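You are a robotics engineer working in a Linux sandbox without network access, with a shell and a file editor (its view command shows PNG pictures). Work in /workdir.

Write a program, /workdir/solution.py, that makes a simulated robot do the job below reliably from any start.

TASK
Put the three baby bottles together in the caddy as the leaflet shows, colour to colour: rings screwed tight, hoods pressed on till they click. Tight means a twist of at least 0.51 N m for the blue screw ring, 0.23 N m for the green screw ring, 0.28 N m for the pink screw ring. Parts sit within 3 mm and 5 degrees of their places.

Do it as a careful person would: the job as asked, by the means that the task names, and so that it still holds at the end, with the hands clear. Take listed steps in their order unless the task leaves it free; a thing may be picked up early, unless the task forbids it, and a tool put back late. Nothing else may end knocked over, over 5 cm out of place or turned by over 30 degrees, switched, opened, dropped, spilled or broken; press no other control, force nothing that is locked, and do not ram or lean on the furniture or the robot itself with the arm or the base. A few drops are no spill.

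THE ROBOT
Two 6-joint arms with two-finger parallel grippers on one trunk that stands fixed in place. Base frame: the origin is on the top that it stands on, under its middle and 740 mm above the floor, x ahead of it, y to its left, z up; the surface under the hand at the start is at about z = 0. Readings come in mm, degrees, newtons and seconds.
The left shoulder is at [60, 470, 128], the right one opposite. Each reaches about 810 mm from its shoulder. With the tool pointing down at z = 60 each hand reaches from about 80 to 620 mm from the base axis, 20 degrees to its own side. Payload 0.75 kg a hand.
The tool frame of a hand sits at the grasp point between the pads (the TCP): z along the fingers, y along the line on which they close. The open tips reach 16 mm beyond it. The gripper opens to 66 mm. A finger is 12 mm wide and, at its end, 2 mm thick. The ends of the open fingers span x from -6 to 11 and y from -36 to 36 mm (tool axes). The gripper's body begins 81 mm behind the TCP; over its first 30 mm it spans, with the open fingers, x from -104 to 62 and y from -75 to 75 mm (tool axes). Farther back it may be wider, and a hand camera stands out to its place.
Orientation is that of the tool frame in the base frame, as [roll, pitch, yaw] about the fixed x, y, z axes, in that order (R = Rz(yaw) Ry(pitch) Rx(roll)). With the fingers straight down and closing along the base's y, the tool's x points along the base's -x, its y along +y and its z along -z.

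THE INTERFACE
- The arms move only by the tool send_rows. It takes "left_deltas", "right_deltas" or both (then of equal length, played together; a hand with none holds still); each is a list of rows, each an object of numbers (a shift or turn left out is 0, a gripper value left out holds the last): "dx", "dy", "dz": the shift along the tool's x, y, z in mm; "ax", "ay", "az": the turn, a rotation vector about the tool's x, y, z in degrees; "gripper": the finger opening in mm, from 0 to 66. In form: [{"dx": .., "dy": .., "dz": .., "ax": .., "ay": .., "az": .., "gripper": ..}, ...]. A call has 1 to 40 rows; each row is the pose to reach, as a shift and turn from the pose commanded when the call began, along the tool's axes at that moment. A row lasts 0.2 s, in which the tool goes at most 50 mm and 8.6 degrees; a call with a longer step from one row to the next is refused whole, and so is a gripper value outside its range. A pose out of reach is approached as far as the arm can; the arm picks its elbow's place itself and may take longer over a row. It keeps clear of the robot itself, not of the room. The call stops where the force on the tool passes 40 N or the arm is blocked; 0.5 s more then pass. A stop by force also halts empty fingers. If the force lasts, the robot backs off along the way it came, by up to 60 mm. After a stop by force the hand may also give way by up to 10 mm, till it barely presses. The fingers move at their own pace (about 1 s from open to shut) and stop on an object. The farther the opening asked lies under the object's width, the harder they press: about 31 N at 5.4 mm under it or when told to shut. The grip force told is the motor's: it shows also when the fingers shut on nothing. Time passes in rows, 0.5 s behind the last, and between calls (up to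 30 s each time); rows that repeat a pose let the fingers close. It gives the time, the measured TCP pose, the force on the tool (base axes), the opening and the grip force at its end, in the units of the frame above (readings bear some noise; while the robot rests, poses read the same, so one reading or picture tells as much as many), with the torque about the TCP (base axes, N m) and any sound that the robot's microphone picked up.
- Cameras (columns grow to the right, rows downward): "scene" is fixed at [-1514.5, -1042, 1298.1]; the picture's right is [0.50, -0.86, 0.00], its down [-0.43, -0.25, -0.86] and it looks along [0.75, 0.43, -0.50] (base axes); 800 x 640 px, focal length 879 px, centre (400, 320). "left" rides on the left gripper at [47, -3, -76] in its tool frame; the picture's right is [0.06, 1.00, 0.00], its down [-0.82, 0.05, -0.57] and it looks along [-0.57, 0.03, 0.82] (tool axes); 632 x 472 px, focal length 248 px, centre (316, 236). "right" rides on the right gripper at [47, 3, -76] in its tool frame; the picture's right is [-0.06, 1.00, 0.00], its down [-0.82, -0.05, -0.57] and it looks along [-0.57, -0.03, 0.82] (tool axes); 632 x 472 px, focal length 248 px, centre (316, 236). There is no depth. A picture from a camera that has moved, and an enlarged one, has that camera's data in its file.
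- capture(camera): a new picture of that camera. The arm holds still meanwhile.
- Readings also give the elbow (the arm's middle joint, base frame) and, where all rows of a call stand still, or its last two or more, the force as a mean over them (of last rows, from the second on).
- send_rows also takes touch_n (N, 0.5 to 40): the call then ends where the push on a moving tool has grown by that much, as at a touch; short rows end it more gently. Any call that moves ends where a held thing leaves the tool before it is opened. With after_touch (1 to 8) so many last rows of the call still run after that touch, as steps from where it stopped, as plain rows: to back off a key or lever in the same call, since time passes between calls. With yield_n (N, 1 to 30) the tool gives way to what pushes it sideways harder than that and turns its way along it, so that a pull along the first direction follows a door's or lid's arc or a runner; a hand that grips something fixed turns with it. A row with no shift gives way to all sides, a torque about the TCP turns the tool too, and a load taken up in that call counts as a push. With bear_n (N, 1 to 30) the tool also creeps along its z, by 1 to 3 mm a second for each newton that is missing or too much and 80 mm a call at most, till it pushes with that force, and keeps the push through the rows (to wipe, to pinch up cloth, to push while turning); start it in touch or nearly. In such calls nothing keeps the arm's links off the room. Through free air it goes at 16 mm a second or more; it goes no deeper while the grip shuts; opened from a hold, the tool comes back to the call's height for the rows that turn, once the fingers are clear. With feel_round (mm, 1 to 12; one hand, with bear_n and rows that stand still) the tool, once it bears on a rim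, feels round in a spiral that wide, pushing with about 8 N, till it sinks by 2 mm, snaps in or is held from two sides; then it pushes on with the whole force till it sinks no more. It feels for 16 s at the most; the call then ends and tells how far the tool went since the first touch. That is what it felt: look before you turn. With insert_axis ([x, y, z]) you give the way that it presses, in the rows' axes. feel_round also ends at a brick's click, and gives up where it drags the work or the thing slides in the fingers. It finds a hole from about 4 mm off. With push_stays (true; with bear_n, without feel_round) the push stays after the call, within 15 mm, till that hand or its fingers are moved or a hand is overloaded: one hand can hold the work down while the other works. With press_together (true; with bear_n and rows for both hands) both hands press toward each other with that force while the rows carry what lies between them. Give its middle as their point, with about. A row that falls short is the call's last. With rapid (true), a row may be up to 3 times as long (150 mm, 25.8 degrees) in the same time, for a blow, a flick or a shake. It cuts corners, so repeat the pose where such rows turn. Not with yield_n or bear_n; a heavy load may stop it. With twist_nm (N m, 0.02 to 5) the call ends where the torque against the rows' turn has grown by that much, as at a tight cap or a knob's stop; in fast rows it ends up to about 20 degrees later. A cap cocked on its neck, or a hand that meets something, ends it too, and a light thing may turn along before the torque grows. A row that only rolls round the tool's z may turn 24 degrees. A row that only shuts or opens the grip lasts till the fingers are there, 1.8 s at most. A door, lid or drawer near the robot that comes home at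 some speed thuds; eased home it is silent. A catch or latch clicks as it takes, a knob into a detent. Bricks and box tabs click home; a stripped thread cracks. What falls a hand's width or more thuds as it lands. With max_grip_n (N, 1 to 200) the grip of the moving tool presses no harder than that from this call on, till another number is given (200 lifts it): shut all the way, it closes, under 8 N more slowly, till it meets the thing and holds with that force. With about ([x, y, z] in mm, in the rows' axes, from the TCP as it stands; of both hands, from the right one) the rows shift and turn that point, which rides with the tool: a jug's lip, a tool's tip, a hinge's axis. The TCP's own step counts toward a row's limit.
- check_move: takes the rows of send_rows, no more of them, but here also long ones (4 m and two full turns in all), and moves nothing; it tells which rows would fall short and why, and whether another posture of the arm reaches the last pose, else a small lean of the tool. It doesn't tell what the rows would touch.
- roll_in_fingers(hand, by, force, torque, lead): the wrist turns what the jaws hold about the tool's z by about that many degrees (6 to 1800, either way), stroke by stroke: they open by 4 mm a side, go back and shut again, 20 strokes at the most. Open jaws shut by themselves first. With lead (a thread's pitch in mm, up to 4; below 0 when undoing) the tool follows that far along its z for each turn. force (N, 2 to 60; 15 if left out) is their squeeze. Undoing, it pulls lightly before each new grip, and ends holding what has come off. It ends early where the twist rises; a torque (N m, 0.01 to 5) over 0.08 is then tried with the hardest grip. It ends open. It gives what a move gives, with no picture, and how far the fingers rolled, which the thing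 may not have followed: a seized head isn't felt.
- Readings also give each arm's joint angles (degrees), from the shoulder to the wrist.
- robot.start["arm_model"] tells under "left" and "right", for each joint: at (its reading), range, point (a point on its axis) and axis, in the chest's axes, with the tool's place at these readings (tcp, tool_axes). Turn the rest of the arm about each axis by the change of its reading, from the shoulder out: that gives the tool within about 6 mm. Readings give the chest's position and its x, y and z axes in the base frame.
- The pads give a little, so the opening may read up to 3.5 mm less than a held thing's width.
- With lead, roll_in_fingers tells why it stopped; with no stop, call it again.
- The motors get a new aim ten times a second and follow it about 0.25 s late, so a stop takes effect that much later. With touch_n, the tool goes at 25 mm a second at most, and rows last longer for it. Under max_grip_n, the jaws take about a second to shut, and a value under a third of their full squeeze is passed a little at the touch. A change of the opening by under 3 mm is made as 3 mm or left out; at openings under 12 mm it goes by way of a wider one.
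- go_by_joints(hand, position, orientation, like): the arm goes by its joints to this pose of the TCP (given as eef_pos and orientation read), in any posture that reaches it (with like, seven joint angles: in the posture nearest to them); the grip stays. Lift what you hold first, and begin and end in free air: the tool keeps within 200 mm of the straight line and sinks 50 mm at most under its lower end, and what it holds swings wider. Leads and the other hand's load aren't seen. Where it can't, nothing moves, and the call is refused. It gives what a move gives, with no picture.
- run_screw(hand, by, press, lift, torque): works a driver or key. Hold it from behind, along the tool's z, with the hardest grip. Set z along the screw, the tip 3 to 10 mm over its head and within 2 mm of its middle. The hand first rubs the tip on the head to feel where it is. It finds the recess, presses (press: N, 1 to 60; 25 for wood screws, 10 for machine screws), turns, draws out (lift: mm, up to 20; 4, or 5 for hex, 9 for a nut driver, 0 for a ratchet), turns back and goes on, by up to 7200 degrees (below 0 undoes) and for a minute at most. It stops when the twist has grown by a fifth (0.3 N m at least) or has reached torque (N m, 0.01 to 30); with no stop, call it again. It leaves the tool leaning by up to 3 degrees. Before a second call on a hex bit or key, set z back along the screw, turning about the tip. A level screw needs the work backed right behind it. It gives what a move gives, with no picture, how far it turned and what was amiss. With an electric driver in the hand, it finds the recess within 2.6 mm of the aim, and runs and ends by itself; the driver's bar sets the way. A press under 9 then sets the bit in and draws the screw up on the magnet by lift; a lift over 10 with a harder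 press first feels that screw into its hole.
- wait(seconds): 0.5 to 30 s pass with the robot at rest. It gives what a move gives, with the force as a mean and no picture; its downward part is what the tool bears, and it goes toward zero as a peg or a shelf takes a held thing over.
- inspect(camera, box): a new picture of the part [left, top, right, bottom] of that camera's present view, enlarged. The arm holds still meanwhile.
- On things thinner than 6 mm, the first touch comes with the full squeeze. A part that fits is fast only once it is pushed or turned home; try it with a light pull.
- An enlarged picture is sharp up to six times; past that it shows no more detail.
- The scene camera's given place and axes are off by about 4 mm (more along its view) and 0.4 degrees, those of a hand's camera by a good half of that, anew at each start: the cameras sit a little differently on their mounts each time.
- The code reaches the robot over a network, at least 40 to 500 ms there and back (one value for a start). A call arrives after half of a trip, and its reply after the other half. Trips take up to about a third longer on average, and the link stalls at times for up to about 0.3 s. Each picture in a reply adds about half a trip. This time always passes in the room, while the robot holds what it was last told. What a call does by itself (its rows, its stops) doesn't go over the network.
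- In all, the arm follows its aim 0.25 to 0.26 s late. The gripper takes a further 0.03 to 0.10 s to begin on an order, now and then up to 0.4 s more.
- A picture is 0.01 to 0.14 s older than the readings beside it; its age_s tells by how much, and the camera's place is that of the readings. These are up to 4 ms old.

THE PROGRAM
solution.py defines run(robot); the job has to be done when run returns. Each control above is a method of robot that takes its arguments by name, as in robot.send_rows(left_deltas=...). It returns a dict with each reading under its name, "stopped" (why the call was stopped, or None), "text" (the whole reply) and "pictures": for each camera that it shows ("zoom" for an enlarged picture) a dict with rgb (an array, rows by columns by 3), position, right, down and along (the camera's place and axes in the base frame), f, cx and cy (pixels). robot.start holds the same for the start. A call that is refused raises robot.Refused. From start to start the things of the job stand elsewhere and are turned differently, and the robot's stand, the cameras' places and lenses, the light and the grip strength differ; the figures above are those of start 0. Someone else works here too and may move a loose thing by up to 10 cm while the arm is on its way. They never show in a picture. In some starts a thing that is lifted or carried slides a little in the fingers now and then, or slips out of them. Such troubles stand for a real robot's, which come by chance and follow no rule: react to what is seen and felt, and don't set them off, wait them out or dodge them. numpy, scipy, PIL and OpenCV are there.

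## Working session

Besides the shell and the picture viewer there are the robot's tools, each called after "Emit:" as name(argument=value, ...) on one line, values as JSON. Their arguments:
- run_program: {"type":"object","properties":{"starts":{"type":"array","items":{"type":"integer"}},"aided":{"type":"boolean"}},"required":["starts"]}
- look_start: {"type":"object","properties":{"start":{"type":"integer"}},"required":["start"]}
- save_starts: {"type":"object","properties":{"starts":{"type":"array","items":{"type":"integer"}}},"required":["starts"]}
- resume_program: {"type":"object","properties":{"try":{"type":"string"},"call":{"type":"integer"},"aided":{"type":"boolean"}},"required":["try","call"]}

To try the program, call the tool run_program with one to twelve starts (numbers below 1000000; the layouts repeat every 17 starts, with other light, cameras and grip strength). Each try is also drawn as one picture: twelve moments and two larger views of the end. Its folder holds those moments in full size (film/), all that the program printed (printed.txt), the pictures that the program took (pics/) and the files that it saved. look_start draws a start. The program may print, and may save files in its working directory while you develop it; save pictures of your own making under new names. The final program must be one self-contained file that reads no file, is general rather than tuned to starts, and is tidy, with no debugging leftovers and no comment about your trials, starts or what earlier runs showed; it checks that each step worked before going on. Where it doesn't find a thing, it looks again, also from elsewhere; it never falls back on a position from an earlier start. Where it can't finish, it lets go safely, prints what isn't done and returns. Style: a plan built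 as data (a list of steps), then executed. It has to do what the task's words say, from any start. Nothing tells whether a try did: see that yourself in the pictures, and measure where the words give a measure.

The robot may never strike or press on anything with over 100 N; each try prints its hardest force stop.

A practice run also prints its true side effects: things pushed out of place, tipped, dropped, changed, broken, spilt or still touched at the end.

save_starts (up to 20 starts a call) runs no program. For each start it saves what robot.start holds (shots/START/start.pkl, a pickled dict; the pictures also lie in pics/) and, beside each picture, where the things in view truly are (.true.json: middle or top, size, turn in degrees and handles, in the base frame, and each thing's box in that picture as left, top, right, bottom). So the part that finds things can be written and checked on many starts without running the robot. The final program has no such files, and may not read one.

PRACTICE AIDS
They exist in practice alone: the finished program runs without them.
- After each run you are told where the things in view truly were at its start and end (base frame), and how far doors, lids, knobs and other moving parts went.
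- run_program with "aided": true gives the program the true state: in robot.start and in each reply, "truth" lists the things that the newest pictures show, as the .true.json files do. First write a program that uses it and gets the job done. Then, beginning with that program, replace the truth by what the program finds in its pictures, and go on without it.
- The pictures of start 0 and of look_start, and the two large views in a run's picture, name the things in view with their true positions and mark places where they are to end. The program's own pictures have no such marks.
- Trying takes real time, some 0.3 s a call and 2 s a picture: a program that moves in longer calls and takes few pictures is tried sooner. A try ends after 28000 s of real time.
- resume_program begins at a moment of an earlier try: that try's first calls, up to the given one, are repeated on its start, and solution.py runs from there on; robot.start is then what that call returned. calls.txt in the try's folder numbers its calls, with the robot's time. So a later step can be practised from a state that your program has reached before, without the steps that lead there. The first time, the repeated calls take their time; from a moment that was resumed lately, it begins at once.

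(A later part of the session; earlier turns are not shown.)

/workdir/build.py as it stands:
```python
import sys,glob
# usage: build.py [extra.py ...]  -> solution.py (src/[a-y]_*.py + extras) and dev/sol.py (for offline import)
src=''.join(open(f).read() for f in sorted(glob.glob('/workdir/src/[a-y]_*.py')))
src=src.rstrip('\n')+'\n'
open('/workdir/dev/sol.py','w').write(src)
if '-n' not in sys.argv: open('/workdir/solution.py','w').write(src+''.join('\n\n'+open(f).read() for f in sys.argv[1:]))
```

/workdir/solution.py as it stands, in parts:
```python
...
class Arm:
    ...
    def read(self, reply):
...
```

Emit:
run_program(starts=[276,217,10,16,2,5], aided=true)

```text
start 276: the program ran to its end; ended at 693 s after 426 calls; force stops 0; side effects: none; picture: runs/074_start276/film.png
truly, at the start (base frame, mm): bottle caddy middle [331.0, 24.0, 17.0], turned 106.0 degrees; blue baby bottle middle [147.0, -326.0, 53.0], turned 75.0 degrees; bottle teat middle [344.0, 334.0, 20.0], turned -79.0 degrees; green baby bottle middle [152.0, -87.0, 53.0], turned -175.0 degrees; bottle teat middle [477.0, 420.0, 20.0], turned -10.0 degrees; pink baby bottle middle [490.0, -343.0, 53.0], turned -31.0 degrees; bottle teat middle [312.0, 245.0, 20.0], turned -55.0 degrees; blue screw ring middle [224.0, 227.0, 8.0], turned -160.0 degrees; blue bottle hood middle [413.0, -214.0, 26.0], turned -31.0 degrees; green screw ring middle [280.0, 494.0, 8.0], turned 19.0 degrees; green bottle hood middle [302.0, -164.0, 26.0], turned 62.0 degrees; pink screw ring middle [204.0, 124.0, 8.0], turned 161.0 degrees; pink bottle hood middle [272.0, -244.0, 26.0], turned 4.0 degrees; baby bottle leaflet middle [554.0, 125.0, 133.0], turned -88.0 degrees
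truly, at the end (base frame, mm): bottle caddy middle [328.0, 28.0, 17.0], turned 105.0 degrees; blue baby bottle middle [350.0, -54.0, 63.0], turned 25.0 degrees; bottle teat middle [344.0, 334.0, 20.0], turned -79.0 degrees; green baby bottle middle [327.0, 27.0, 63.0], turned -10.0 degrees; bottle teat middle [477.0, 420.0, 20.0], turned -10.0 degrees; pink baby bottle middle [305.0, 108.0, 63.0], turned 88.0 degrees; blue screw ring middle [224.0, 227.0, 8.0], turned -160.0 degrees; blue bottle hood middle [413.0, -214.0, 26.0], turned -31.0 degrees; green screw ring middle [327.0, 27.0, 113.0], turned -7.0 degrees; green bottle hood middle [327.0, 27.0, 135.0], turned 59.0 degrees; pink screw ring middle [204.0, 124.0, 8.0], turned 161.0 degrees; pink bottle hood middle [272.0, -244.0, 26.0], turned 4.0 degrees
..................................................................................................................................................................................................................................................................................................................................................................................................................................................................................................................................................................................................................................................................................................................................................................................................................................................................................................................................................................................................................................................................................................................................................................................................................................................................................................................................................................................................................................................................................................................................................................................................................................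...............................................................................................................................................................................................................................................................................................................................................................................................................................................................................................................................................................................................................................................................................................................................................................................................................................................
RESULT DONE calls 426 real 1466 ['9@276 hood does not sit in its place', '11@355 hood does not sit in its place']

start 217: the program ran to its end; ended at 745 s after 459 calls; force stops 0; side effects: none; picture: runs/074_start217/film.png
truly, at the start (base frame, mm): bottle caddy middle [204.0, 47.0, 17.0], turned -21.0 degrees; blue baby bottle middle [283.0, -308.0, 53.0], turned -162.0 degrees; bottle teat middle [162.0, 235.0, 20.0], turned 166.0 degrees; green baby bottle middle [263.0, -187.0, 53.0], turned -17.0 degrees; bottle teat middle [239.0, 344.0, 20.0], turned -116.0 degrees; pink baby bottle middle [511.0, -331.0, 53.0], turned 70.0 degrees; bottle teat middle [353.0, 456.0, 20.0], turned 84.0 degrees; blue screw ring middle [414.0, 131.0, 8.0], turned 5.0 degrees; blue bottle hood middle [357.0, -121.0, 26.0], turned 53.0 degrees; green screw ring middle [236.0, 198.0, 8.0], turned 34.0 degrees; green bottle hood middle [122.0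, -274.0, 26.0], turned 126.0 degrees; pink screw ring middle [427.0, 211.0, 8.0], turned 81.0 degrees; pink bottle hood middle [430.0, 41.0, 26.0], turned -51.0 degrees; baby bottle leaflet middle [605.0, 73.0, 133.0], turned -90.0 degrees
truly, at the end (base frame, mm): bottle caddy middle [237.0, 45.0, 17.0], turned -40.0 degrees; blue baby bottle middle [173.0, 100.0, 63.0], turned -123.0 degrees; green baby bottle middle [236.0, 46.0, 63.0], turned -130.0 degrees; bottle teat middle [239.0, 344.0, 20.0], turned -116.0 degrees; pink baby bottle middle [301.0, -8.0, 63.0], turned -142.0 degrees; bottle teat middle [353.0, 456.0, 20.0], turned 84.0 degrees; blue bottle hood middle [357.0, -121.0, 26.0], turned 53.0 degrees; green screw ring middle [236.0, 46.0, 113.0], turned 64.0 degrees; green bottle hood middle [236.0, 46.0, 135.0], turned 5.0 degrees; pink screw ring middle [427.0, 211.0, 8.0], turned 81.0 degrees; pink bottle hood middle [430.0, 41.0, 26.0], turned -51.0 degrees
...................................................................................................................................................................................................................................................................................................................................................................................................................................................................................................................................................................................................................................................................................................................................................................................................................................................................................................................................................................................................................................................................................................................................................................................................................................................................................................................................................................................................................................................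......................................................................................................................................................................................................................................................................................................................................................................................................................................................................................................................................................................................................................................................................................................................................................................................................................................................................................................................................................................................................................
RESULT DONE calls 459 real 1616 ['4@180 pink bottle does not go into its place', '11@403 hood does not sit in its place']

start 10: the program ran to its end; ended at 790 s after 448 calls; force stops 1, the hardest at 40 N; side effects: none; picture: runs/074_start10/film.png
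truly, at the start (base frame, mm): bottle caddy middle [272.0, -91.0, 17.0], turned -176.0 degrees; blue baby bottle middle [280.0, -212.0, 53.0], turned 121.0 degrees; bottle teat middle [304.0, 37.0, 20.0], turned 132.0 degrees; green baby bottle middle [271.0, -361.0, 53.0], turned -163.0 degrees; bottle teat middle [217.0, 257.0, 20.0], turned 27.0 degrees; pink baby bottle middle [352.0, -364.0, 53.0], turned -140.0 degrees; bottle teat middle [345.0, 280.0, 20.0], turned -157.0 degrees; blue screw ring middle [318.0, 353.0, 8.0], turned 119.0 degrees; blue bottle hood middle [377.0, 39.0, 26.0], turned 84.0 degrees; green screw ring middle [114.0, 234.0, 8.0], turned 27.0 degrees; green bottle hood middle [499.0, -263.0, 26.0], turned -145.0 degrees; pink screw ring middle [141.0, 348.0, 8.0], turned 174.0 degrees; pink bottle hood middle [59.0, -131.0, 26.0], turned -107.0 degrees; baby bottle leaflet middle [577.0, 89.0, 133.0], turned -99.0 degrees
truly, at the end (base frame, mm): bottle caddy middle [272.0, -91.0, 17.0], turned -176.0 degrees; blue baby bottle middle [357.0, -85.0, 63.0], turned 121.0 degrees; bottle teat middle [273.0, -91.0, 132.0], turned -89.0 degrees; green baby bottle middle [273.0, -91.0, 63.0], turned 107.0 degrees; bottle teat middle [217.0, 257.0, 20.0], turned 27.0 degrees; pink baby bottle middle [188.0, -96.0, 63.0], turned 50.0 degrees; blue screw ring middle [318.0, 353.0, 8.0], turned 119.0 degrees; blue bottle hood middle [377.0, 39.0, 26.0], turned 84.0 degrees; green screw ring middle [273.0, -91.0, 113.0], turned -160.0 degrees; green bottle hood middle [273.0, -91.0, 135.0], turned 86.0 degrees; pink screw ring middle [141.0, 348.0, 8.0], turned 174.0 degrees; pink bottle hood middle [59.0, -131.0, 26.0], turned -107.0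 degrees
..............................................................................................................................................................................................................................................................................................................................................................................................................................................................................................................................................................................................................................................................................................................................................................................................................................................................................................................................................................................................................................................................................................................................................................................................................................................................................................................................................................................................................................................................................................................................................................................................................................................................................................................................................................................................................................................................................................................................................................................................................................................................................................................................................................................................................................................................................................................................................................................................................
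RESULT DONE calls 448 real 1570 ['9@287 hood does not sit in its place', '12@372 right hand was stopped: stopped in row 3 (right hand): t', '12@386 hood does not sit in its place']

start 16: the program ran to its end; ended at 718 s after 452 calls; force stops 0; side effects: none; picture: runs/074_start16/film.png
truly, at the start (base frame, mm): bottle caddy middle [307.0, -118.0, 17.0], turned 101.0 degrees; blue baby bottle middle [38.0, -271.0, 53.0], turned -119.0 degrees; bottle teat middle [456.0, 154.0, 20.0], turned -48.0 degrees; green baby bottle middle [324.0, -304.0, 53.0], turned -70.0 degrees; bottle teat middle [190.0, -206.0, 20.0], turned -80.0 degrees; pink baby bottle middle [374.0, -493.0, 53.0], turned 35.0 degrees; bottle teat middle [312.0, 223.0, 20.0], turned 7.0 degrees; blue screw ring middle [440.0, -24.0, 8.0], turned -57.0 degrees; blue bottle hood middle [202.0, -622.0, 26.0], turned 66.0 degrees; green screw ring middle [373.0, 134.0, 8.0], turned -141.0 degrees; green bottle hood middle [310.0, -398.0, 26.0], turned -154.0 degrees; pink screw ring middle [67.0, -89.0, 8.0], turned -22.0 degrees; pink bottle hood middle [420.0, -409.0, 26.0], turned 15.0 degrees; baby bottle leaflet middle [608.0, -204.0, 133.0], turned -92.0 degrees
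truly, at the end (base frame, mm): bottle caddy middle [307.0, -118.0, 17.0], turned 101.0 degrees; blue baby bottle middle [322.0, -201.0, 63.0], turned -129.0 degrees; bottle teat middle [456.0, 154.0, 20.0], turned -48.0 degrees; green baby bottle middle [307.0, -119.0, 63.0], turned 108.0 degrees; bottle teat middle [307.0, -118.0, 132.0], turned 158.0 degrees; pink baby bottle middle [290.0, -35.0, 63.0], turned 10.0 degrees; bottle teat middle [312.0, 223.0, 20.0], turned 7.0 degrees; blue screw ring middle [440.0, -24.0, 8.0], turned -57.0 degrees; blue bottle hood middle [202.0, -622.0, 26.0], turned 66.0 degrees; green screw ring middle [307.0, -119.0, 113.0], turned -75.0 degrees; green bottle hood middle [307.0, -119.0, 135.0], turned 128.0 degrees; pink screw ring middle [67.0, -89.0, 8.0], turned -22.0 degrees; pink bottle hood middle [420.0, -409.0, 26.0], turned 15.0 degrees; baby bottle leaflet middle [608.0, -204.0, 133.0], turned -92.0 degrees
...............................................................................................................................................................................................................................................................................................................................................................................................................................................................................................................................................................................................................................................................................................................................................................................................................................................................................................................................................................................................................................................................................................................................................................................................................................................................................................................................................................................................................................................................................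.........................................................................................................................................................................................................................................................................................................................................................................................................................................................................................................................................................................................................................................................................................................................................................................................................................................................................................................................................................
RESULT DONE calls 452 real 1549 ['9@274 hood does not sit in its place', '11@346 hood does not sit in its place', '11@391 hood does not sit in its place']

start 2: the program ran to its end; ended at 708 s after 433 calls; force stops 0; side effects: none; picture: runs/074_start2/film.png
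truly, at the start (base frame, mm): bottle caddy middle [329.0, -37.0, 17.0], turned -89.0 degrees; blue baby bottle middle [68.0, -242.0, 53.0], turned 71.0 degrees; bottle teat middle [422.0, 284.0, 20.0], turned -22.0 degrees; green baby bottle middle [293.0, -240.0, 53.0], turned -98.0 degrees; bottle teat middle [303.0, 145.0, 20.0], turned 51.0 degrees; pink baby bottle middle [380.0, -363.0, 53.0], turned -108.0 degrees; bottle teat middle [243.0, 321.0, 20.0], turned -62.0 degrees; blue screw ring middle [436.0, 10.0, 8.0], turned 123.0 degrees; blue bottle hood middle [211.0, 37.0, 26.0], turned 52.0 degrees; green screw ring middle [390.0, 170.0, 8.0], turned -171.0 degrees; green bottle hood middle [315.0, -468.0, 26.0], turned -9.0 degrees; pink screw ring middle [212.0, 126.0, 8.0], turned -71.0 degrees; pink bottle hood middle [172.0, -257.0, 26.0], turned -63.0 degrees; baby bottle leaflet middle [621.0, 75.0, 133.0], turned -96.0 degrees
truly, at the end (base frame, mm): bottle caddy middle [331.0, -43.0, 17.0], turned -91.0 degrees; blue baby bottle middle [332.0, 41.0, 63.0], turned 10.0 degrees; bottle teat middle [422.0, 284.0, 20.0], turned -22.0 degrees; green baby bottle middle [330.0, -43.0, 63.0], turned 171.0 degrees; bottle teat middle [329.0, -43.0, 132.0], turned -73.0 degrees; pink baby bottle middle [331.0, -127.0, 63.0], turned -39.0 degrees; blue screw ring middle [436.0, 10.0, 8.0], turned 123.0 degrees; blue bottle hood middle [211.0, 37.0, 26.0], turned 52.0 degrees; green screw ring middle [330.0, -43.0, 113.0], turned -61.0 degrees; green bottle hood middle [330.0, -43.0, 135.0], turned 79.0 degrees; pink screw ring middle [212.0, 126.0, 8.0], turned -71.0 degrees; pink bottle hood middle [172.0, -257.0, 26.0], turned -63.0 degrees
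.................................................................................................................................................................................................................................................................................................................................................................................................................................................................................................................................................................................................................................................................................................................................................................................................................................................................................................................................................................................................................................................................................................................................................................................................................................................................................................................................................................................................................................................................................................................................................................................................................................................................................................................................................................................................................................................................................................................................................................................................................................................................................................................................................................................................................................................................................................................................................................................................................................................................................
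RESULT DONE calls 433 real 1438 ['9@287 hood does not sit in its place', '11@359 hood does not sit in its place']

start 5: the program ran to its end; ended at 656 s after 432 calls; force stops 0; side effects: none; picture: runs/074_start5/film.png
truly, at the start (base frame, mm): bottle caddy middle [326.0, 41.0, 17.0], turned -92.0 degrees; blue baby bottle middle [443.0, -196.0, 53.0], turned 68.0 degrees; bottle teat middle [213.0, 8.0, 20.0], turned 43.0 degrees; green baby bottle middle [381.0, -305.0, 53.0], turned -104.0 degrees; bottle teat middle [279.0, 407.0, 20.0], turned 153.0 degrees; pink baby bottle middle [383.0, -416.0, 53.0], turned -57.0 degrees; bottle teat middle [358.0, 469.0, 20.0], turned 51.0 degrees; blue bottle hood middle [229.0, -108.0, 26.0], turned -173.0 degrees; green screw ring middle [442.0, 78.0, 8.0], turned -13.0 degrees; green bottle hood middle [180.0, -191.0, 26.0], turned 43.0 degrees; pink screw ring middle [425.0, 314.0, 8.0], turned -177.0 degrees; pink bottle hood middle [293.0, -210.0, 26.0], turned 145.0 degrees; baby bottle leaflet middle [621.0, 123.0, 133.0], turned -100.0 degrees
truly, at the end (base frame, mm): bottle caddy middle [322.0, 47.0, 17.0], turned -93.0 degrees; blue baby bottle middle [327.0, 131.0, 63.0], turned 102.0 degrees; green baby bottle middle [322.0, 48.0, 63.0], turned 145.0 degrees; bottle teat middle [279.0, 407.0, 20.0], turned 153.0 degrees; pink baby bottle middle [319.0, -37.0, 63.0], turned -1.0 degrees; bottle teat middle [358.0, 469.0, 20.0], turned 51.0 degrees; blue screw ring middle [112.0, 52.0, 8.0], turned -160.0 degrees; blue bottle hood middle [229.0, -108.0, 26.0], turned -173.0 degrees; green screw ring middle [322.0, 48.0, 113.0], turned -5.0 degrees; green bottle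 hood middle [322.0, 48.0, 135.0], turned 32.0 degrees; pink screw ring middle [425.0, 314.0, 8.0], turned -177.0 degrees; pink bottle hood middle [293.0, -210.0, 26.0], turned 145.0 degrees
.................................................................................................................................................................................................................................................................................................................................................................................................................................................................................................................................................................................................................................................................................................................................................................................................................................................................................................................................................................................................................................................................................................................................................................................................................................................................................................................................................................................................................................................................................................................................................................................................................................................................................................................................................................................................................................................................................................................................................................................................................................................................................................................................................................................................................................................................................................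................................................................................................................................................................................
RESULT DONE calls 432 real 1426 ['9@295 hood does not sit in its place', '11@366 hood does not sit in its place']
```

```bash
cd /workdir; python3 build.py; wc -l solution.py; diff <(cat keep/v071.py) solution.py; grep -n "check_top" runs/074_start10/printed.txt | head -40
```

```text
1819 solution.py
1472,1473c1472,1474
<         """By slanting pictures: whether the top part of a stack sits in its place."""
<         top = stack[-1]
---
>         """Whether the top part of a stack sits in its place, by most of the pictures that show it."""
>         top, votes = stack[-1], 0
>         enough = 2 if top.kind == "hood" else 1     # a hood that is pressed on askew would wedge
1477,1479c1478,1483
<             if fit.support > HANDLING[top.kind].proof and fit.thing.tilt < 6 and norm(off[:2]) < 3 and -5 < off[2] < 3:
<                 return True
<         return False
---
>             straight = fit.thing.tilt < 6 and norm(off[:2]) < 3 and -5 < off[2] < 3
>             if fit.seen > 0.55:
>                 votes += 1 if straight and fit.support > HANDLING[top.kind].proof else -1
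>             if votes == enough:
>                 break
>         return votes > 0
21:  [81] fit bottle check_top sup 0.78 seen 0.70 d [ 0.5 -0.2 -0.1] -> [357.6 -83.   62.7] tilt 0.4 | [357.0, -82.0, 63.0] yaw 122.0 tilt 0
39:  [110] fit bottle check_top sup 0.78 seen 0.71 d [0.2 0.  0.5] -> [273.  -89.3  63.3] tilt 0.9 | [273.0, -89.0, 63.0] yaw -123.0 tilt 0
58:  [145] fit bottle check_top sup 0.65 seen 0.71 d [ 0.   0.4 -0.4] -> [189.7 -97.1  62.4] tilt 0.9 | [189.0, -96.0, 63.0] yaw 50.0 tilt 0
74:  [179] fit teat check_top sup 0.88 seen 0.94 d [0.8 0.2 0.4] -> [273.7 -89.5 132.9] tilt 0.2 | [274.0, -89.0, 133.0] yaw 41.0 tilt 0
91:  [206] fit ring check_top sup 0.95 seen 0.83 d [ 0.3 -0.4 -0.1] -> [273.1 -90.8 118.9] tilt 0.1 | [272.0, -89.0, 119.0] yaw 155.0 tilt 0
101:  [255] fit ring check_top sup 0.89 seen 0.77 d [ 0.2  0.6 -0.2] -> [273.1 -91.2 112.8] tilt 0.5 | [272.0, -90.0, 113.0] yaw -158.0 tilt 0
118:  [280] fit hood check_top sup 0.57 seen 1.00 d [-2.1 -0.4 -2. ] -> [270.8 -91.4 132.1] tilt 5.5 | [270.0, -103.0, 138.0] yaw -103.0 tilt 24
120:  [284] fit hood check_top sup 0.49 seen 0.95 d [-1.9 -1.2 -4.3] -> [270.  -92.4 129.8] tilt 3.3 | [270.0, -103.0, 138.0] yaw -103.0 tilt 24
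122:  [287] fit hood check_top sup 0.50 seen 1.00 d [-2.  -1.2 -3.4] -> [269.8 -91.8 130.7] tilt 4.7 | [270.0, -103.0, 138.0] yaw -103.0 tilt 24
145:  [327] fit hood check_top sup 0.75 seen 1.00 d [-0.3  0.7 -0.9] -> [271.5 -89.8 133.2] tilt 3.0 | [272.0, -91.0, 136.0] yaw 144.0 tilt 0
147:  [331] fit hood check_top sup 0.81 seen 1.00 d [-0.   0.7  0.7] -> [272.9 -91.4 134.8] tilt 1.6 | [272.0, -91.0, 136.0] yaw 144.0 tilt 0
164:  [355] fit hood check_top sup 0.43 seen 0.97 d [-1.6  0.2 -2.1] -> [271.3 -92.6 132. ] tilt 1.0 | [268.0, -80.0, 139.0] yaw 145.0 tilt 22
166:  [359] fit hood check_top sup 0.74 seen 1.00 d [-1.3  0.5 -0.7] -> [270.6 -91.  133.4] tilt 4.9 | [268.0, -80.0, 139.0] yaw 145.0 tilt 22
168:  [362] fit hood check_top sup 0.80 seen 1.00 d [-1.4  0.4 -1. ] -> [270.7 -91.  133.1] tilt 5.0 | [268.0, -80.0, 139.0] yaw 145.0 tilt 22
179:  [379] fit hood check_top sup 0.91 seen 1.00 d [-1.4  0.7 -0.4] -> [270.3 -90.5 133.7] tilt 6.0 | [267.0, -80.0, 139.0] yaw 143.0 tilt 22
181:  [383] fit hood check_top sup 0.57 seen 1.00 d [-1.9  0.5  5.4] -> [270.7 -91.  139.5] tilt 4.1 | [267.0, -80.0, 139.0] yaw 143.0 tilt 22
183:  [386] fit hood check_top sup 0.48 seen 0.92 d [-1.9  1.  -2.8] -> [270.5 -91.9 131.3] tilt 4.0 | [267.0, -80.0, 139.0] yaw 143.0 tilt 22
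207:  [426] fit hood check_top sup 0.71 seen 1.00 d [ 0.4 -0.5  0.5] -> [273.6 -92.7 134.6] tilt 4.1 | [273.0, -91.0, 136.0] yaw 86.0 tilt 0
209:  [430] fit hood check_top sup 0.89 seen 1.00 d [-0.3  0.9 -0.9] -> [271.6 -89.6 133.2] tilt 4.5 | [273.0, -91.0, 136.0] yaw 86.0 tilt 0
216:  [442] fit hood check_top sup 0.74 seen 1.00 d [ 0.1  1.2 -0.4] -> [272.6 -90.2 133.7] tilt 3.2 | [273.0, -91.0, 135.0] yaw 86.0 tilt 0
218:  [446] fit hood check_top sup 0.82 seen 1.00 d [ 0.5 -1.  -1. ] -> [273.6 -92.6 133.1] tilt 5.1 | [273.0, -91.0, 135.0] yaw 86.0 tilt 0
```

```bash
cd /workdir; cp solution.py keep/v075.py; rm -rf keep/src075; cp -r src keep/src075; python3 -c "import ast;ast.parse(open('solution.py').read())"; grep -n -i "truth\|open(\|pickle\|spy" solution.py | head
```

```text
(no output)
```

Emit:
run_program(starts=[280,281,284,285,287,293], aided=false)

```text
start 280: the program ran to its end; ended at 1873 s after 1081 calls; force stops 0; side effects: none; picture: runs/075_start280/film.png
truly, at the start (base frame, mm): bottle caddy middle [191.0, -36.0, 17.0], turned 21.0 degrees; blue baby bottle middle [186.0, -220.0, 53.0], turned 80.0 degrees; bottle teat middle [399.0, 19.0, 20.0], turned -14.0 degrees; green baby bottle middle [377.0, -104.0, 53.0], turned 134.0 degrees; bottle teat middle [377.0, 528.0, 20.0], turned -21.0 degrees; pink baby bottle middle [157.0, -364.0, 53.0], turned 44.0 degrees; bottle teat middle [223.0, 390.0, 20.0], turned 0.0 degrees; blue screw ring middle [303.0, 288.0, 8.0], turned 6.0 degrees; blue bottle hood middle [210.0, 164.0, 26.0], turned -117.0 degrees; green screw ring middle [212.0, 296.0, 8.0], turned -103.0 degrees; green bottle hood middle [306.0, -291.0, 26.0], turned 94.0 degrees; pink screw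 ring middle [407.0, 214.0, 8.0], turned 68.0 degrees; pink bottle hood middle [506.0, -252.0, 26.0], turned 108.0 degrees; baby bottle leaflet middle [608.0, 52.0, 133.0], turned -84.0 degrees
truly, at the end (base frame, mm): bottle caddy middle [176.0, -111.0, 17.0], turned 4.0 degrees; blue baby bottle middle [92.0, -116.0, 63.0], turned 179.0 degrees; bottle teat middle [92.0, -116.0, 132.0], turned -136.0 degrees; green baby bottle middle [176.0, -111.0, 63.0], turned 67.0 degrees; bottle teat middle [259.0, -105.0, 132.0], turned -19.0 degrees; pink baby bottle middle [260.0, -105.0, 63.0], turned -94.0 degrees; bottle teat middle [177.0, -112.0, 132.0], turned -62.0 degrees; blue screw ring middle [92.0, -116.0, 113.0], turned -119.0 degrees; blue bottle hood middle [92.0, -116.0, 135.0], turned -58.0 degrees; green screw ring middle [176.0, -111.0, 113.0], turned -12.0 degrees; green bottle hood middle [306.0, -291.0, 26.0], turned 94.0 degrees; pink screw ring middle [260.0, -105.0, 113.0], turned 76.0 degrees; pink bottle hood middle [506.0, -252.0, 26.0], turned 108.0 degrees
make_room: the green cup is not where it was
tighten ring blue: the blue ring is not tight
tighten ring blue: the blue ring is not tight
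tighten ring blue: the blue ring is not tight
press hood blue: the blue hood has not clicked on
press hood blue: the blue hood has not clicked on
press hood blue: the blue hood has not clicked on
press hood blue: the blue hood has not clicked on
press hood blue: the blue hood has not clicked on
press hood blue: the blue hood has not clicked on
press hood blue: the blue hood has not clicked on
press hood blue: the blue hood has not clicked on
press hood blue: the blue hood has not clicked on
press hood blue: the blue hood has not clicked on
press hood blue: the blue hood has not clicked on
press hood blue: the blue hood has not clicked on
not done: press hood blue, put hood green, press hood green, put hood pink, press hood pink

start 281: the program ran to its end; ended at 993 s after 593 calls; force stops 0; side effects: none; picture: runs/075_start281/film.png
truly, at the start (base frame, mm): bottle caddy middle [327.0, -43.0, 17.0], turned -93.0 degrees; blue baby bottle middle [427.0, -244.0, 53.0], turned 98.0 degrees; bottle teat middle [340.0, 215.0, 20.0], turned -154.0 degrees; green baby bottle middle [130.0, -202.0, 53.0], turned -36.0 degrees; bottle teat middle [216.0, 15.0, 20.0], turned 57.0 degrees; pink baby bottle middle [245.0, -244.0, 53.0], turned 32.0 degrees; bottle teat middle [407.0, 417.0, 20.0], turned -174.0 degrees; blue screw ring middle [361.0, 301.0, 8.0], turned 77.0 degrees; blue bottle hood middle [175.0, -81.0, 26.0], turned -27.0 degrees; green screw ring middle [104.0, 271.0, 8.0], turned 130.0 degrees; green bottle hood middle [213.0, -458.0, 26.0], turned -8.0 degrees; pink screw ring middle [295.0, 142.0, 8.0], turned 19.0 degrees; pink bottle hood middle [515.0, -369.0, 26.0], turned -154.0 degrees; baby bottle leaflet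 middle [580.0, -39.0, 133.0], turned -89.0 degrees
truly, at the end (base frame, mm): bottle caddy middle [327.0, -45.0, 17.0], turned -93.0 degrees; blue baby bottle middle [331.0, 39.0, 63.0], turned -11.0 degrees; bottle teat middle [327.0, -44.0, 132.0], turned 7.0 degrees; green baby bottle middle [327.0, -44.0, 63.0], turned 176.0 degrees; pink baby bottle middle [322.0, -129.0, 63.0], turned -135.0 degrees; bottle teat middle [321.0, -129.0, 132.0], turned 176.0 degrees; blue screw ring middle [331.0, 39.0, 113.0], turned 77.0 degrees; blue bottle hood middle [331.0, 39.0, 135.0], turned -116.0 degrees; green screw ring middle [327.0, -44.0, 113.0], turned -70.0 degrees; green bottle hood middle [327.0, -44.0, 135.0], turned -90.0 degrees; pink screw ring middle [322.0, -129.0, 113.0], turned 138.0 degrees; pink bottle hood middle [322.0, -129.0, 135.0], turned -77.0 degrees
all three bottles are put together

start 284: the program ran to its end; ended at 1134 s after 622 calls; force stops 0; side effects: none; picture: runs/075_start284/film.png
truly, at the start (base frame, mm): bottle caddy middle [265.0, -31.0, 17.0], turned 172.0 degrees; blue baby bottle middle [429.0, -331.0, 53.0], turned -79.0 degrees; bottle teat middle [153.0, 334.0, 20.0], turned -179.0 degrees; green baby bottle middle [330.0, -265.0, 53.0], turned -90.0 degrees; bottle teat middle [454.0, 394.0, 20.0], turned 71.0 degrees; pink baby bottle middle [240.0, -346.0, 53.0], turned -125.0 degrees; bottle teat middle [202.0, 108.0, 20.0], turned -33.0 degrees; blue screw ring middle [326.0, 84.0, 8.0], turned -79.0 degrees; blue bottle hood middle [344.0, -173.0, 26.0], turned -83.0 degrees; green screw ring middle [439.0, 235.0, 8.0], turned -7.0 degrees; green bottle hood middle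 [193.0, -468.0, 26.0], turned 86.0 degrees; pink screw ring middle [240.0, 286.0, 8.0], turned -75.0 degrees; pink bottle hood middle [367.0, -470.0, 26.0], turned -98.0 degrees; baby bottle leaflet middle [632.0, 2.0, 133.0], turned -84.0 degrees
truly, at the end (base frame, mm): bottle caddy middle [264.0, -36.0, 17.0], turned 171.0 degrees; blue baby bottle middle [347.0, -49.0, 63.0], turned 171.0 degrees; bottle teat middle [264.0, -36.0, 132.0], turned 169.0 degrees; green baby bottle middle [264.0, -36.0, 63.0], turned 123.0 degrees; bottle teat middle [181.0, -24.0, 132.0], turned 25.0 degrees; pink baby bottle middle [181.0, -23.0, 63.0], turned 172.0 degrees; bottle teat middle [347.0, -49.0, 132.0], turned -114.0 degrees; blue screw ring middle [347.0, -49.0, 113.0], turned -64.0 degrees; blue bottle hood middle [347.0, -49.0, 135.0], turned -110.0 degrees; green screw ring middle [264.0, -36.0, 113.0], turned -101.0 degrees; green bottle hood middle [264.0, -36.0, 135.0], turned 76.0 degrees; pink screw ring middle [181.0, -23.0, 113.0], turned 6.0 degrees; pink bottle hood middle [181.0, -23.0, 135.0], turned 56.0 degrees
put teat blue: the teat has moved
all three bottles are put together

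start 285: the program ran to its end; ended at 959 s after 613 calls; force stops 0; side effects: none; picture: runs/075_start285/film.png
truly, at the start (base frame, mm): bottle caddy middle [204.0, 47.0, 17.0], turned -21.0 degrees; blue baby bottle middle [283.0, -308.0, 53.0], turned -162.0 degrees; bottle teat middle [162.0, 235.0, 20.0], turned 166.0 degrees; green baby bottle middle [263.0, -187.0, 53.0], turned -17.0 degrees; bottle teat middle [239.0, 344.0, 20.0], turned -116.0 degrees; pink baby bottle middle [511.0, -331.0, 53.0], turned 70.0 degrees; bottle teat middle [353.0, 456.0, 20.0], turned 84.0 degrees; blue screw ring middle [414.0, 131.0, 8.0], turned 5.0 degrees; blue bottle hood middle [357.0, -121.0, 26.0], turned 53.0 degrees; green screw ring middle [236.0, 198.0, 8.0], turned 34.0 degrees; green bottle hood middle [122.0, -274.0, 26.0], turned 126.0 degrees; pink screw ring middle [427.0, 211.0, 8.0], turned 81.0 degrees; pink bottle hood middle [430.0, 41.0, 26.0], turned -51.0 degrees; baby bottle leaflet middle [605.0, 73.0, 133.0], turned -90.0 degrees
truly, at the end (base frame, mm): bottle caddy middle [236.0, 47.0, 17.0], turned -40.0 degrees; blue baby bottle middle [170.0, 101.0, 63.0], turned 110.0 degrees; green baby bottle middle [235.0, 47.0, 63.0], turned -133.0 degrees; pink baby bottle middle [301.0, -7.0, 63.0], turned 25.0 degrees; blue bottle hood middle [170.0, 101.0, 135.0], turned 82.0 degrees; green screw ring middle [235.0, 47.0, 113.0], turned 71.0 degrees; green bottle hood middle [235.0, 47.0, 135.0], turned 43.0 degrees; pink screw ring middle [301.0, -7.0, 113.0], turned 58.0 degrees; pink bottle hood middle [301.0, -7.0, 135.0], turned 26.0 degrees
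all three bottles are put together

start 287: the program ran to its end; ended at 1022 s after 591 calls; force stops 0; side effects: none; picture: runs/075_start287/film.png
truly, at the start (base frame, mm): bottle caddy middle [362.0, -118.0, 17.0], turned 144.0 degrees; blue baby bottle middle [172.0, -347.0, 53.0], turned -166.0 degrees; bottle teat middle [400.0, 104.0, 20.0], turned -28.0 degrees; green baby bottle middle [410.0, -313.0, 53.0], turned 99.0 degrees; bottle teat middle [345.0, 241.0, 20.0], turned 35.0 degrees; pink baby bottle middle [364.0, -496.0, 53.0], turned -84.0 degrees; bottle teat middle [549.0, 214.0, 20.0], turned 95.0 degrees; blue screw ring middle [248.0, 97.0, 8.0], turned -74.0 degrees; blue bottle hood middle [565.0, -385.0, 26.0], turned 159.0 degrees; green screw ring middle [185.0, -60.0, 8.0], turned -131.0 degrees; green bottle hood middle [269.0, -444.0, 26.0], turned -22.0 degrees; pink screw ring middle [73.0, -68.0, 8.0], turned 96.0 degrees; pink bottle hood middle [161.0, -211.0, 26.0], turned -10.0 degrees; baby bottle leaflet middle [634.0, -71.0, 133.0], turned -84.0 degrees
truly, at the end (base frame, mm): bottle caddy middle [360.0, -122.0, 17.0], turned 142.0 degrees; blue baby bottle middle [427.0, -174.0, 63.0], turned 16.0 degrees; green baby bottle middle [361.0, -122.0, 63.0], turned -43.0 degrees; pink baby bottle middle [293.0, -70.0, 63.0], turned 161.0 degrees; bottle teat middle [293.0, -69.0, 132.0], turned -78.0 degrees; blue screw ring middle [427.0, -174.0, 113.0], turned -61.0 degrees; blue bottle hood middle [427.0, -174.0, 135.0], turned -172.0 degrees; green screw ring middle [361.0, -122.0, 113.0], turned -112.0 degrees; green bottle hood middle [361.0, -122.0, 135.0], turned 5.0 degrees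; pink bottle hood middle [293.0, -70.0, 135.0], turned 25.0 degrees
all three bottles are put together

start 293: the program ran to its end; ended at 974 s after 626 calls; force stops 0; side effects: none; picture: runs/075_start293/film.png
truly, at the start (base frame, mm): bottle caddy middle [331.0, 24.0, 17.0], turned 106.0 degrees; blue baby bottle middle [147.0, -326.0, 53.0], turned 75.0 degrees; bottle teat middle [344.0, 334.0, 20.0], turned -79.0 degrees; green baby bottle middle [152.0, -87.0, 53.0], turned -175.0 degrees; bottle teat middle [477.0, 420.0, 20.0], turned -10.0 degrees; pink baby bottle middle [490.0, -343.0, 53.0], turned -31.0 degrees; bottle teat middle [312.0, 245.0, 20.0], turned -55.0 degrees; blue screw ring middle [224.0, 227.0, 8.0], turned -160.0 degrees; blue bottle hood middle [413.0, -214.0, 26.0], turned -31.0 degrees; green screw ring middle [280.0, 494.0, 8.0], turned 19.0 degrees; green bottle hood middle [302.0, -164.0, 26.0], turned 62.0 degrees; pink screw ring middle [204.0, 124.0, 8.0], turned 161.0 degrees; pink bottle hood middle [272.0, -244.0, 26.0], turned 4.0 degrees; baby bottle leaflet middle [554.0, 125.0, 133.0], turned -88.0 degrees
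truly, at the end (base frame, mm): bottle caddy middle [326.0, 29.0, 17.0], turned 105.0 degrees; blue baby bottle middle [349.0, -53.0, 63.0], turned -105.0 degrees; green baby bottle middle [326.0, 28.0, 63.0], turned -13.0 degrees; pink baby bottle middle [305.0, 111.0, 63.0], turned -39.0 degrees; blue bottle hood middle [349.0, -53.0, 135.0], turned -14.0 degrees; green screw ring middle [326.0, 28.0, 113.0], turned -9.0 degrees; green bottle hood middle [326.0, 28.0, 135.0], turned -141.0 degrees; pink screw ring middle [305.0, 111.0, 113.0], turned -103.0 degrees; pink bottle hood middle [305.0, 111.0, 135.0], turned -18.0 degrees
all three bottles are put together
```

```bash
cd /workdir; ls runs/075_start280 | head; wc -l runs/075_start280/calls.txt; cut -c1-170 runs/075_start280/calls.txt | sed -n 1,140p
```

```text
calls.txt
film
film.png
pics
printed.txt
solution.py
1081 runs/075_start280/calls.txt
1 0.9 s go_by_joints
2 1.2 s check_move
3 2.6 s send_rows
4 3.6 s go_by_joints
5 4.0 s check_move
6 6.9 s send_rows
7 7.2 s capture
8 7.7 s check_move
9 9.6 s send_rows
10 9.9 s capture
11 10.3 s check_move
12 13.1 s send_rows
13 13.3 s capture
14 13.8 s check_move
15 18.6 s send_rows
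16 19.8 s send_rows
17 20.0 s capture
18 20.5 s check_move
19 23.7 s send_rows
20 24.0 s capture
21 24.4 s check_move
22 28.3 s send_rows
23 28.6 s capture
24 29.0 s check_move
25 33.8 s send_rows
26 35.8 s send_rows
27 36.1 s capture
28 36.5 s check_move
29 38.7 s send_rows
30 39.0 s capture
31 39.4 s check_move
32 42.4 s send_rows
33 42.7 s capture
34 43.1 s check_move
35 45.1 s send_rows
36 45.3 s capture
37 45.8 s check_move
38 48.7 s send_rows
39 49.0 s capture
40 49.4 s check_move
41 54.2 s send_rows
42 55.3 s send_rows
43 55.6 s capture
44 56.0 s check_move
45 59.2 s send_rows
46 59.5 s capture
47 59.9 s check_move
48 63.9 s send_rows
49 64.2 s capture
50 64.5 s check_move
51 69.4 s send_rows
52 71.4 s send_rows
53 71.7 s capture
54 72.1 s check_move
55 74.3 s send_rows
56 74.7 s capture
57 98.8 s check_move
58 103.6 s send_rows
59 106.2 s send_rows
60 106.5 s capture
61 116.5 s send_rows
62 117.5 s send_rows
63 119.2 s send_rows
64 121.8 s check_move
65 126.7 s send_rows
66 129.0 s send_rows
67 129.2 s capture
68 131.2 s send_rows
69 132.6 s send_rows
70 134.4 s send_rows
71 136.9 s send_rows
72 138.6 s send_rows
73 140.6 s send_rows
74 140.9 s check_move
75 145.1 s send_rows
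76 145.3 s capture
77 153.0 s check_move
78 155.4 s send_rows
79 155.7 s capture
80 157.2 s send_rows
81 158.5 s send_rows
82 158.8 s capture
83 160.4 s send_rows
84 161.7 s send_rows
85 162.9 s send_rows
86 164.8 s send_rows
87 166.6 s send_rows
88 167.6 s check_move
89 170.4 s send_rows
90 170.7 s capture
91 173.2 s send_rows
92 174.4 s send_rows
93 175.9 s send_rows
94 177.5 s send_rows
95 181.4 s send_rows
96 183.0 s send_rows
97 184.3 s send_rows
98 185.6 s send_rows
99 187.2 s send_rows
100 187.9 s check_move
101 190.7 s send_rows
102 191.0 s capture
103 192.4 s check_move
104 195.6 s send_rows
105 195.8 s capture
106 197.3 s send_rows
107 198.7 s send_rows
108 199.0 s capture
109 200.5 s send_rows
110 201.9 s send_rows
111 203.1 s send_rows
112 205.0 s send_rows
113 206.7 s send_rows
114 207.7 s check_move
115 210.9 s send_rows
116 211.1 s capture
117 213.6 s send_rows
118 214.7 s send_rows
119 216.3 s send_rows
120 218.0 s send_rows
121 219.6 s send_rows
122 221.2 s send_rows
123 222.6 s send_rows
124 223.8 s send_rows
125 225.6 s send_rows
126 225.8 s check_move
127 227.8 s send_rows
128 228.1 s capture
129 228.8 s check_move
130 231.8 s send_rows
131 232.1 s capture
132 233.5 s send_rows
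133 234.9 s send_rows
134 235.2 s capture
135 236.7 s send_rows
136 238.1 s send_rows
137 239.3 s send_rows
138 241.2 s send_rows
139 242.9 s send_rows
140 243.6 s check_move
```

View /workdir/runs/075_start280/film.png

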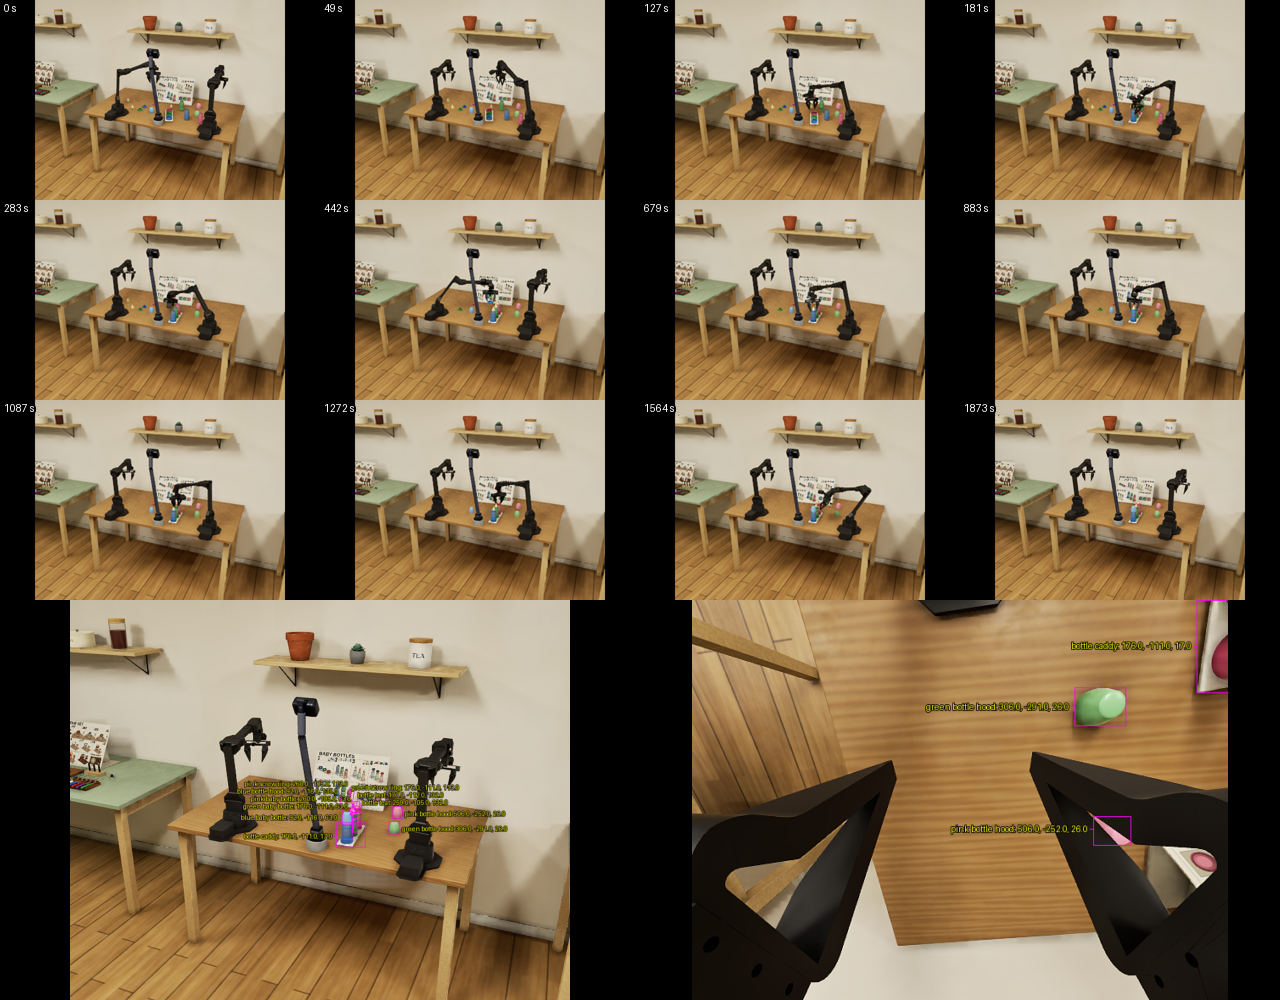

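```bash
cd /workdir; grep -n "    def \|^class \|^def " src/f_job.py src/g_plan.py; cat src/g_plan.py
```

```text
src/f_job.py:41:def grasp(thing, yaw, lean):
src/f_job.py:48:def wall_grasp(cups, yaw, lean):
src/f_job.py:54:def in_tool(thing, p, R):
src/f_job.py:58:def backed(p, R, distance):
src/f_job.py:62:def poking(thing, yaw, lean, height):
src/f_job.py:68:def wrenched(pose, ring, way, tilt, twist):
src/f_job.py:76:def ring_grasp(ring, yaw, lean):
src/f_job.py:82:def sweep(first, last):
src/f_job.py:86:def jamming_tilt(ring):
src/f_job.py:90:def askew(seat):
src/f_job.py:100:def level_jaws(ease, R):
src/f_job.py:105:def place_poses(goal, under, in_hand, yaw, lean):
src/f_job.py:113:class Planner:
src/f_job.py:116:    def __init__(self, room):
src/f_job.py:120:    def whim(self, *shape):
src/f_job.py:124:    def pick_ease(self, arm, thing, lean):
src/f_job.py:128:    def place_ease(self, arm, thing, goal, under, lean, in_hand=None):
src/f_job.py:135:    def best_yaw(self, arm, ease, poses):
src/f_job.py:144:    def grasps(self, thing):
src/f_job.py:151:    def carry(self, thing, grasps, goal, under=()):
src/f_job.py:163:    def free_spots(self, thing, *near):
src/f_job.py:174:    def stands(self, thing, spots, tilts):
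src/f_job.py:181:    def relay(self, thing, grasps, goal, under):
src/f_job.py:196:    def freedom(self, cups):
src/f_job.py:202:    def in_the_way(self, cups, berth):
src/f_job.py:211:    def berth(self, cups):
src/f_job.py:217:    def aside(self, thing, berth):
src/f_job.py:226:    def dragging(self, cups, berth):
src/f_job.py:228:        def worth(arm, yaw, lean):
src/f_job.py:238:    def peeking(self, arm, goal, under, p, R):
src/f_job.py:257:    def viewpoint(self, handiest, point, distance, leans, unlike=()):
src/f_job.py:270:    def pressing(self, stack):
src/f_job.py:279:    def screwing(self, stack, ways):
src/f_job.py:305:class Job:
src/f_job.py:306:    def __init__(self, robot):
src/f_job.py:317:    def loose(self):
src/f_job.py:320:    def park(self, arm):
src/f_job.py:326:    def go(self, arm, posture):
src/f_job.py:333:    def capture(self, arm):
src/f_job.py:336:    def look_around(self):
src/f_job.py:350:    def look(self, arm):
src/f_job.py:364:    def notice_caddy(self, picture):
src/f_job.py:377:    def notice(picture, thing, others):
src/f_job.py:388:    def slanting_pictures(self, stack, kind):
src/f_job.py:405:    def examine(self, thing, stack):
src/f_job.py:416:    def search(self, thing):
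src/f_job.py:441:    def find_lost(self):
src/f_job.py:446:    def locate(self, picture, things):
src/f_job.py:456:    def shift(things, found):
src/f_job.py:464:    def see_load(self, arm, picture):
src/f_job.py:466:        def fit(slid, swung, mm):
src/f_job.py:481:    def check_top(self, stack):
src/f_job.py:497:    def seat(self, thing, stack):
src/f_job.py:500:    def pick(self, arm, thing, lean):
src/f_job.py:519:    def check_hold(self, arm, thing):
src/f_job.py:525:    def poses_at(self, arm, goal, under, yaw=None):
src/f_job.py:532:    def place(self, arm, stack):
src/f_job.py:559:    def lay_down(self, arm, stand):
src/f_job.py:572:    def set_down(self, arm, p, R, radii):
src/f_job.py:586:    def rub(arm, p, R, radius):
src/f_job.py:590:    def work_in(self, arm, p, R, slid):
src/f_job.py:597:    def let_go(self, arm, place):
src/f_job.py:603:    def put(self, kind, colour):
src/f_job.py:613:    def fetch(self, kind, stack):
src/f_job.py:633:    def recover(self):
src/f_job.py:659:    def unload(self):
src/f_job.py:671:    def make_room(self):
src/f_job.py:705:    def take_ring(self, ring, how, yaw):
src/f_job.py:711:    def run_down(self, ring, how):
src/f_job.py:726:    def wrench(self, ring, how, harder):
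src/f_job.py:748:    def tighten(self, kind, colour):
src/f_job.py:771:    def press(self, kind, colour):
src/g_plan.py:13:def carry_out(job, action, *arguments):
src/g_plan.py:29:def run(robot):


# ---------------------------------------------------------------- the plan

PLAN = ([("look_around",), ("make_room",)]
        + [("put", "bottle", colour) for colour in COLOURS]
        + [("put", "teat", colour) for colour in COLOURS]
        + [(action, "ring", colour) for colour in COLOURS for action in ("put", "tighten")]
        + [(action, "hood", colour) for colour in COLOURS for action in ("put", "press")])
ATTEMPTS = 12


def carry_out(job, action, *arguments):
    """Try a step until it has worked; after each failure the hand is got clear and empty."""
    troubles = Trouble, ValueError, job.robot.Refused
    for job.planner.setbacks in range(ATTEMPTS):
        try:
            getattr(job, action)(*arguments)
            return True
        except troubles as trouble:
            print(f"{' '.join((action, *arguments))}: {trouble}")
        for remedy in (job.recover, job.recover, job.unload):
            with suppress(*troubles):
                remedy()
                break
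    return False


def run(robot):
    job, steps = Job(robot), list(PLAN)
    while steps and carry_out(job, *steps[0]):
        steps.pop(0)
    for arm in (job.busy, job.room.other(job.busy)):
        with suppress(Trouble, robot.Refused):
            job.park(arm)
    print("not done: " + ", ".join(map(" ".join, steps)) if steps else "all three bottles are put together")
```

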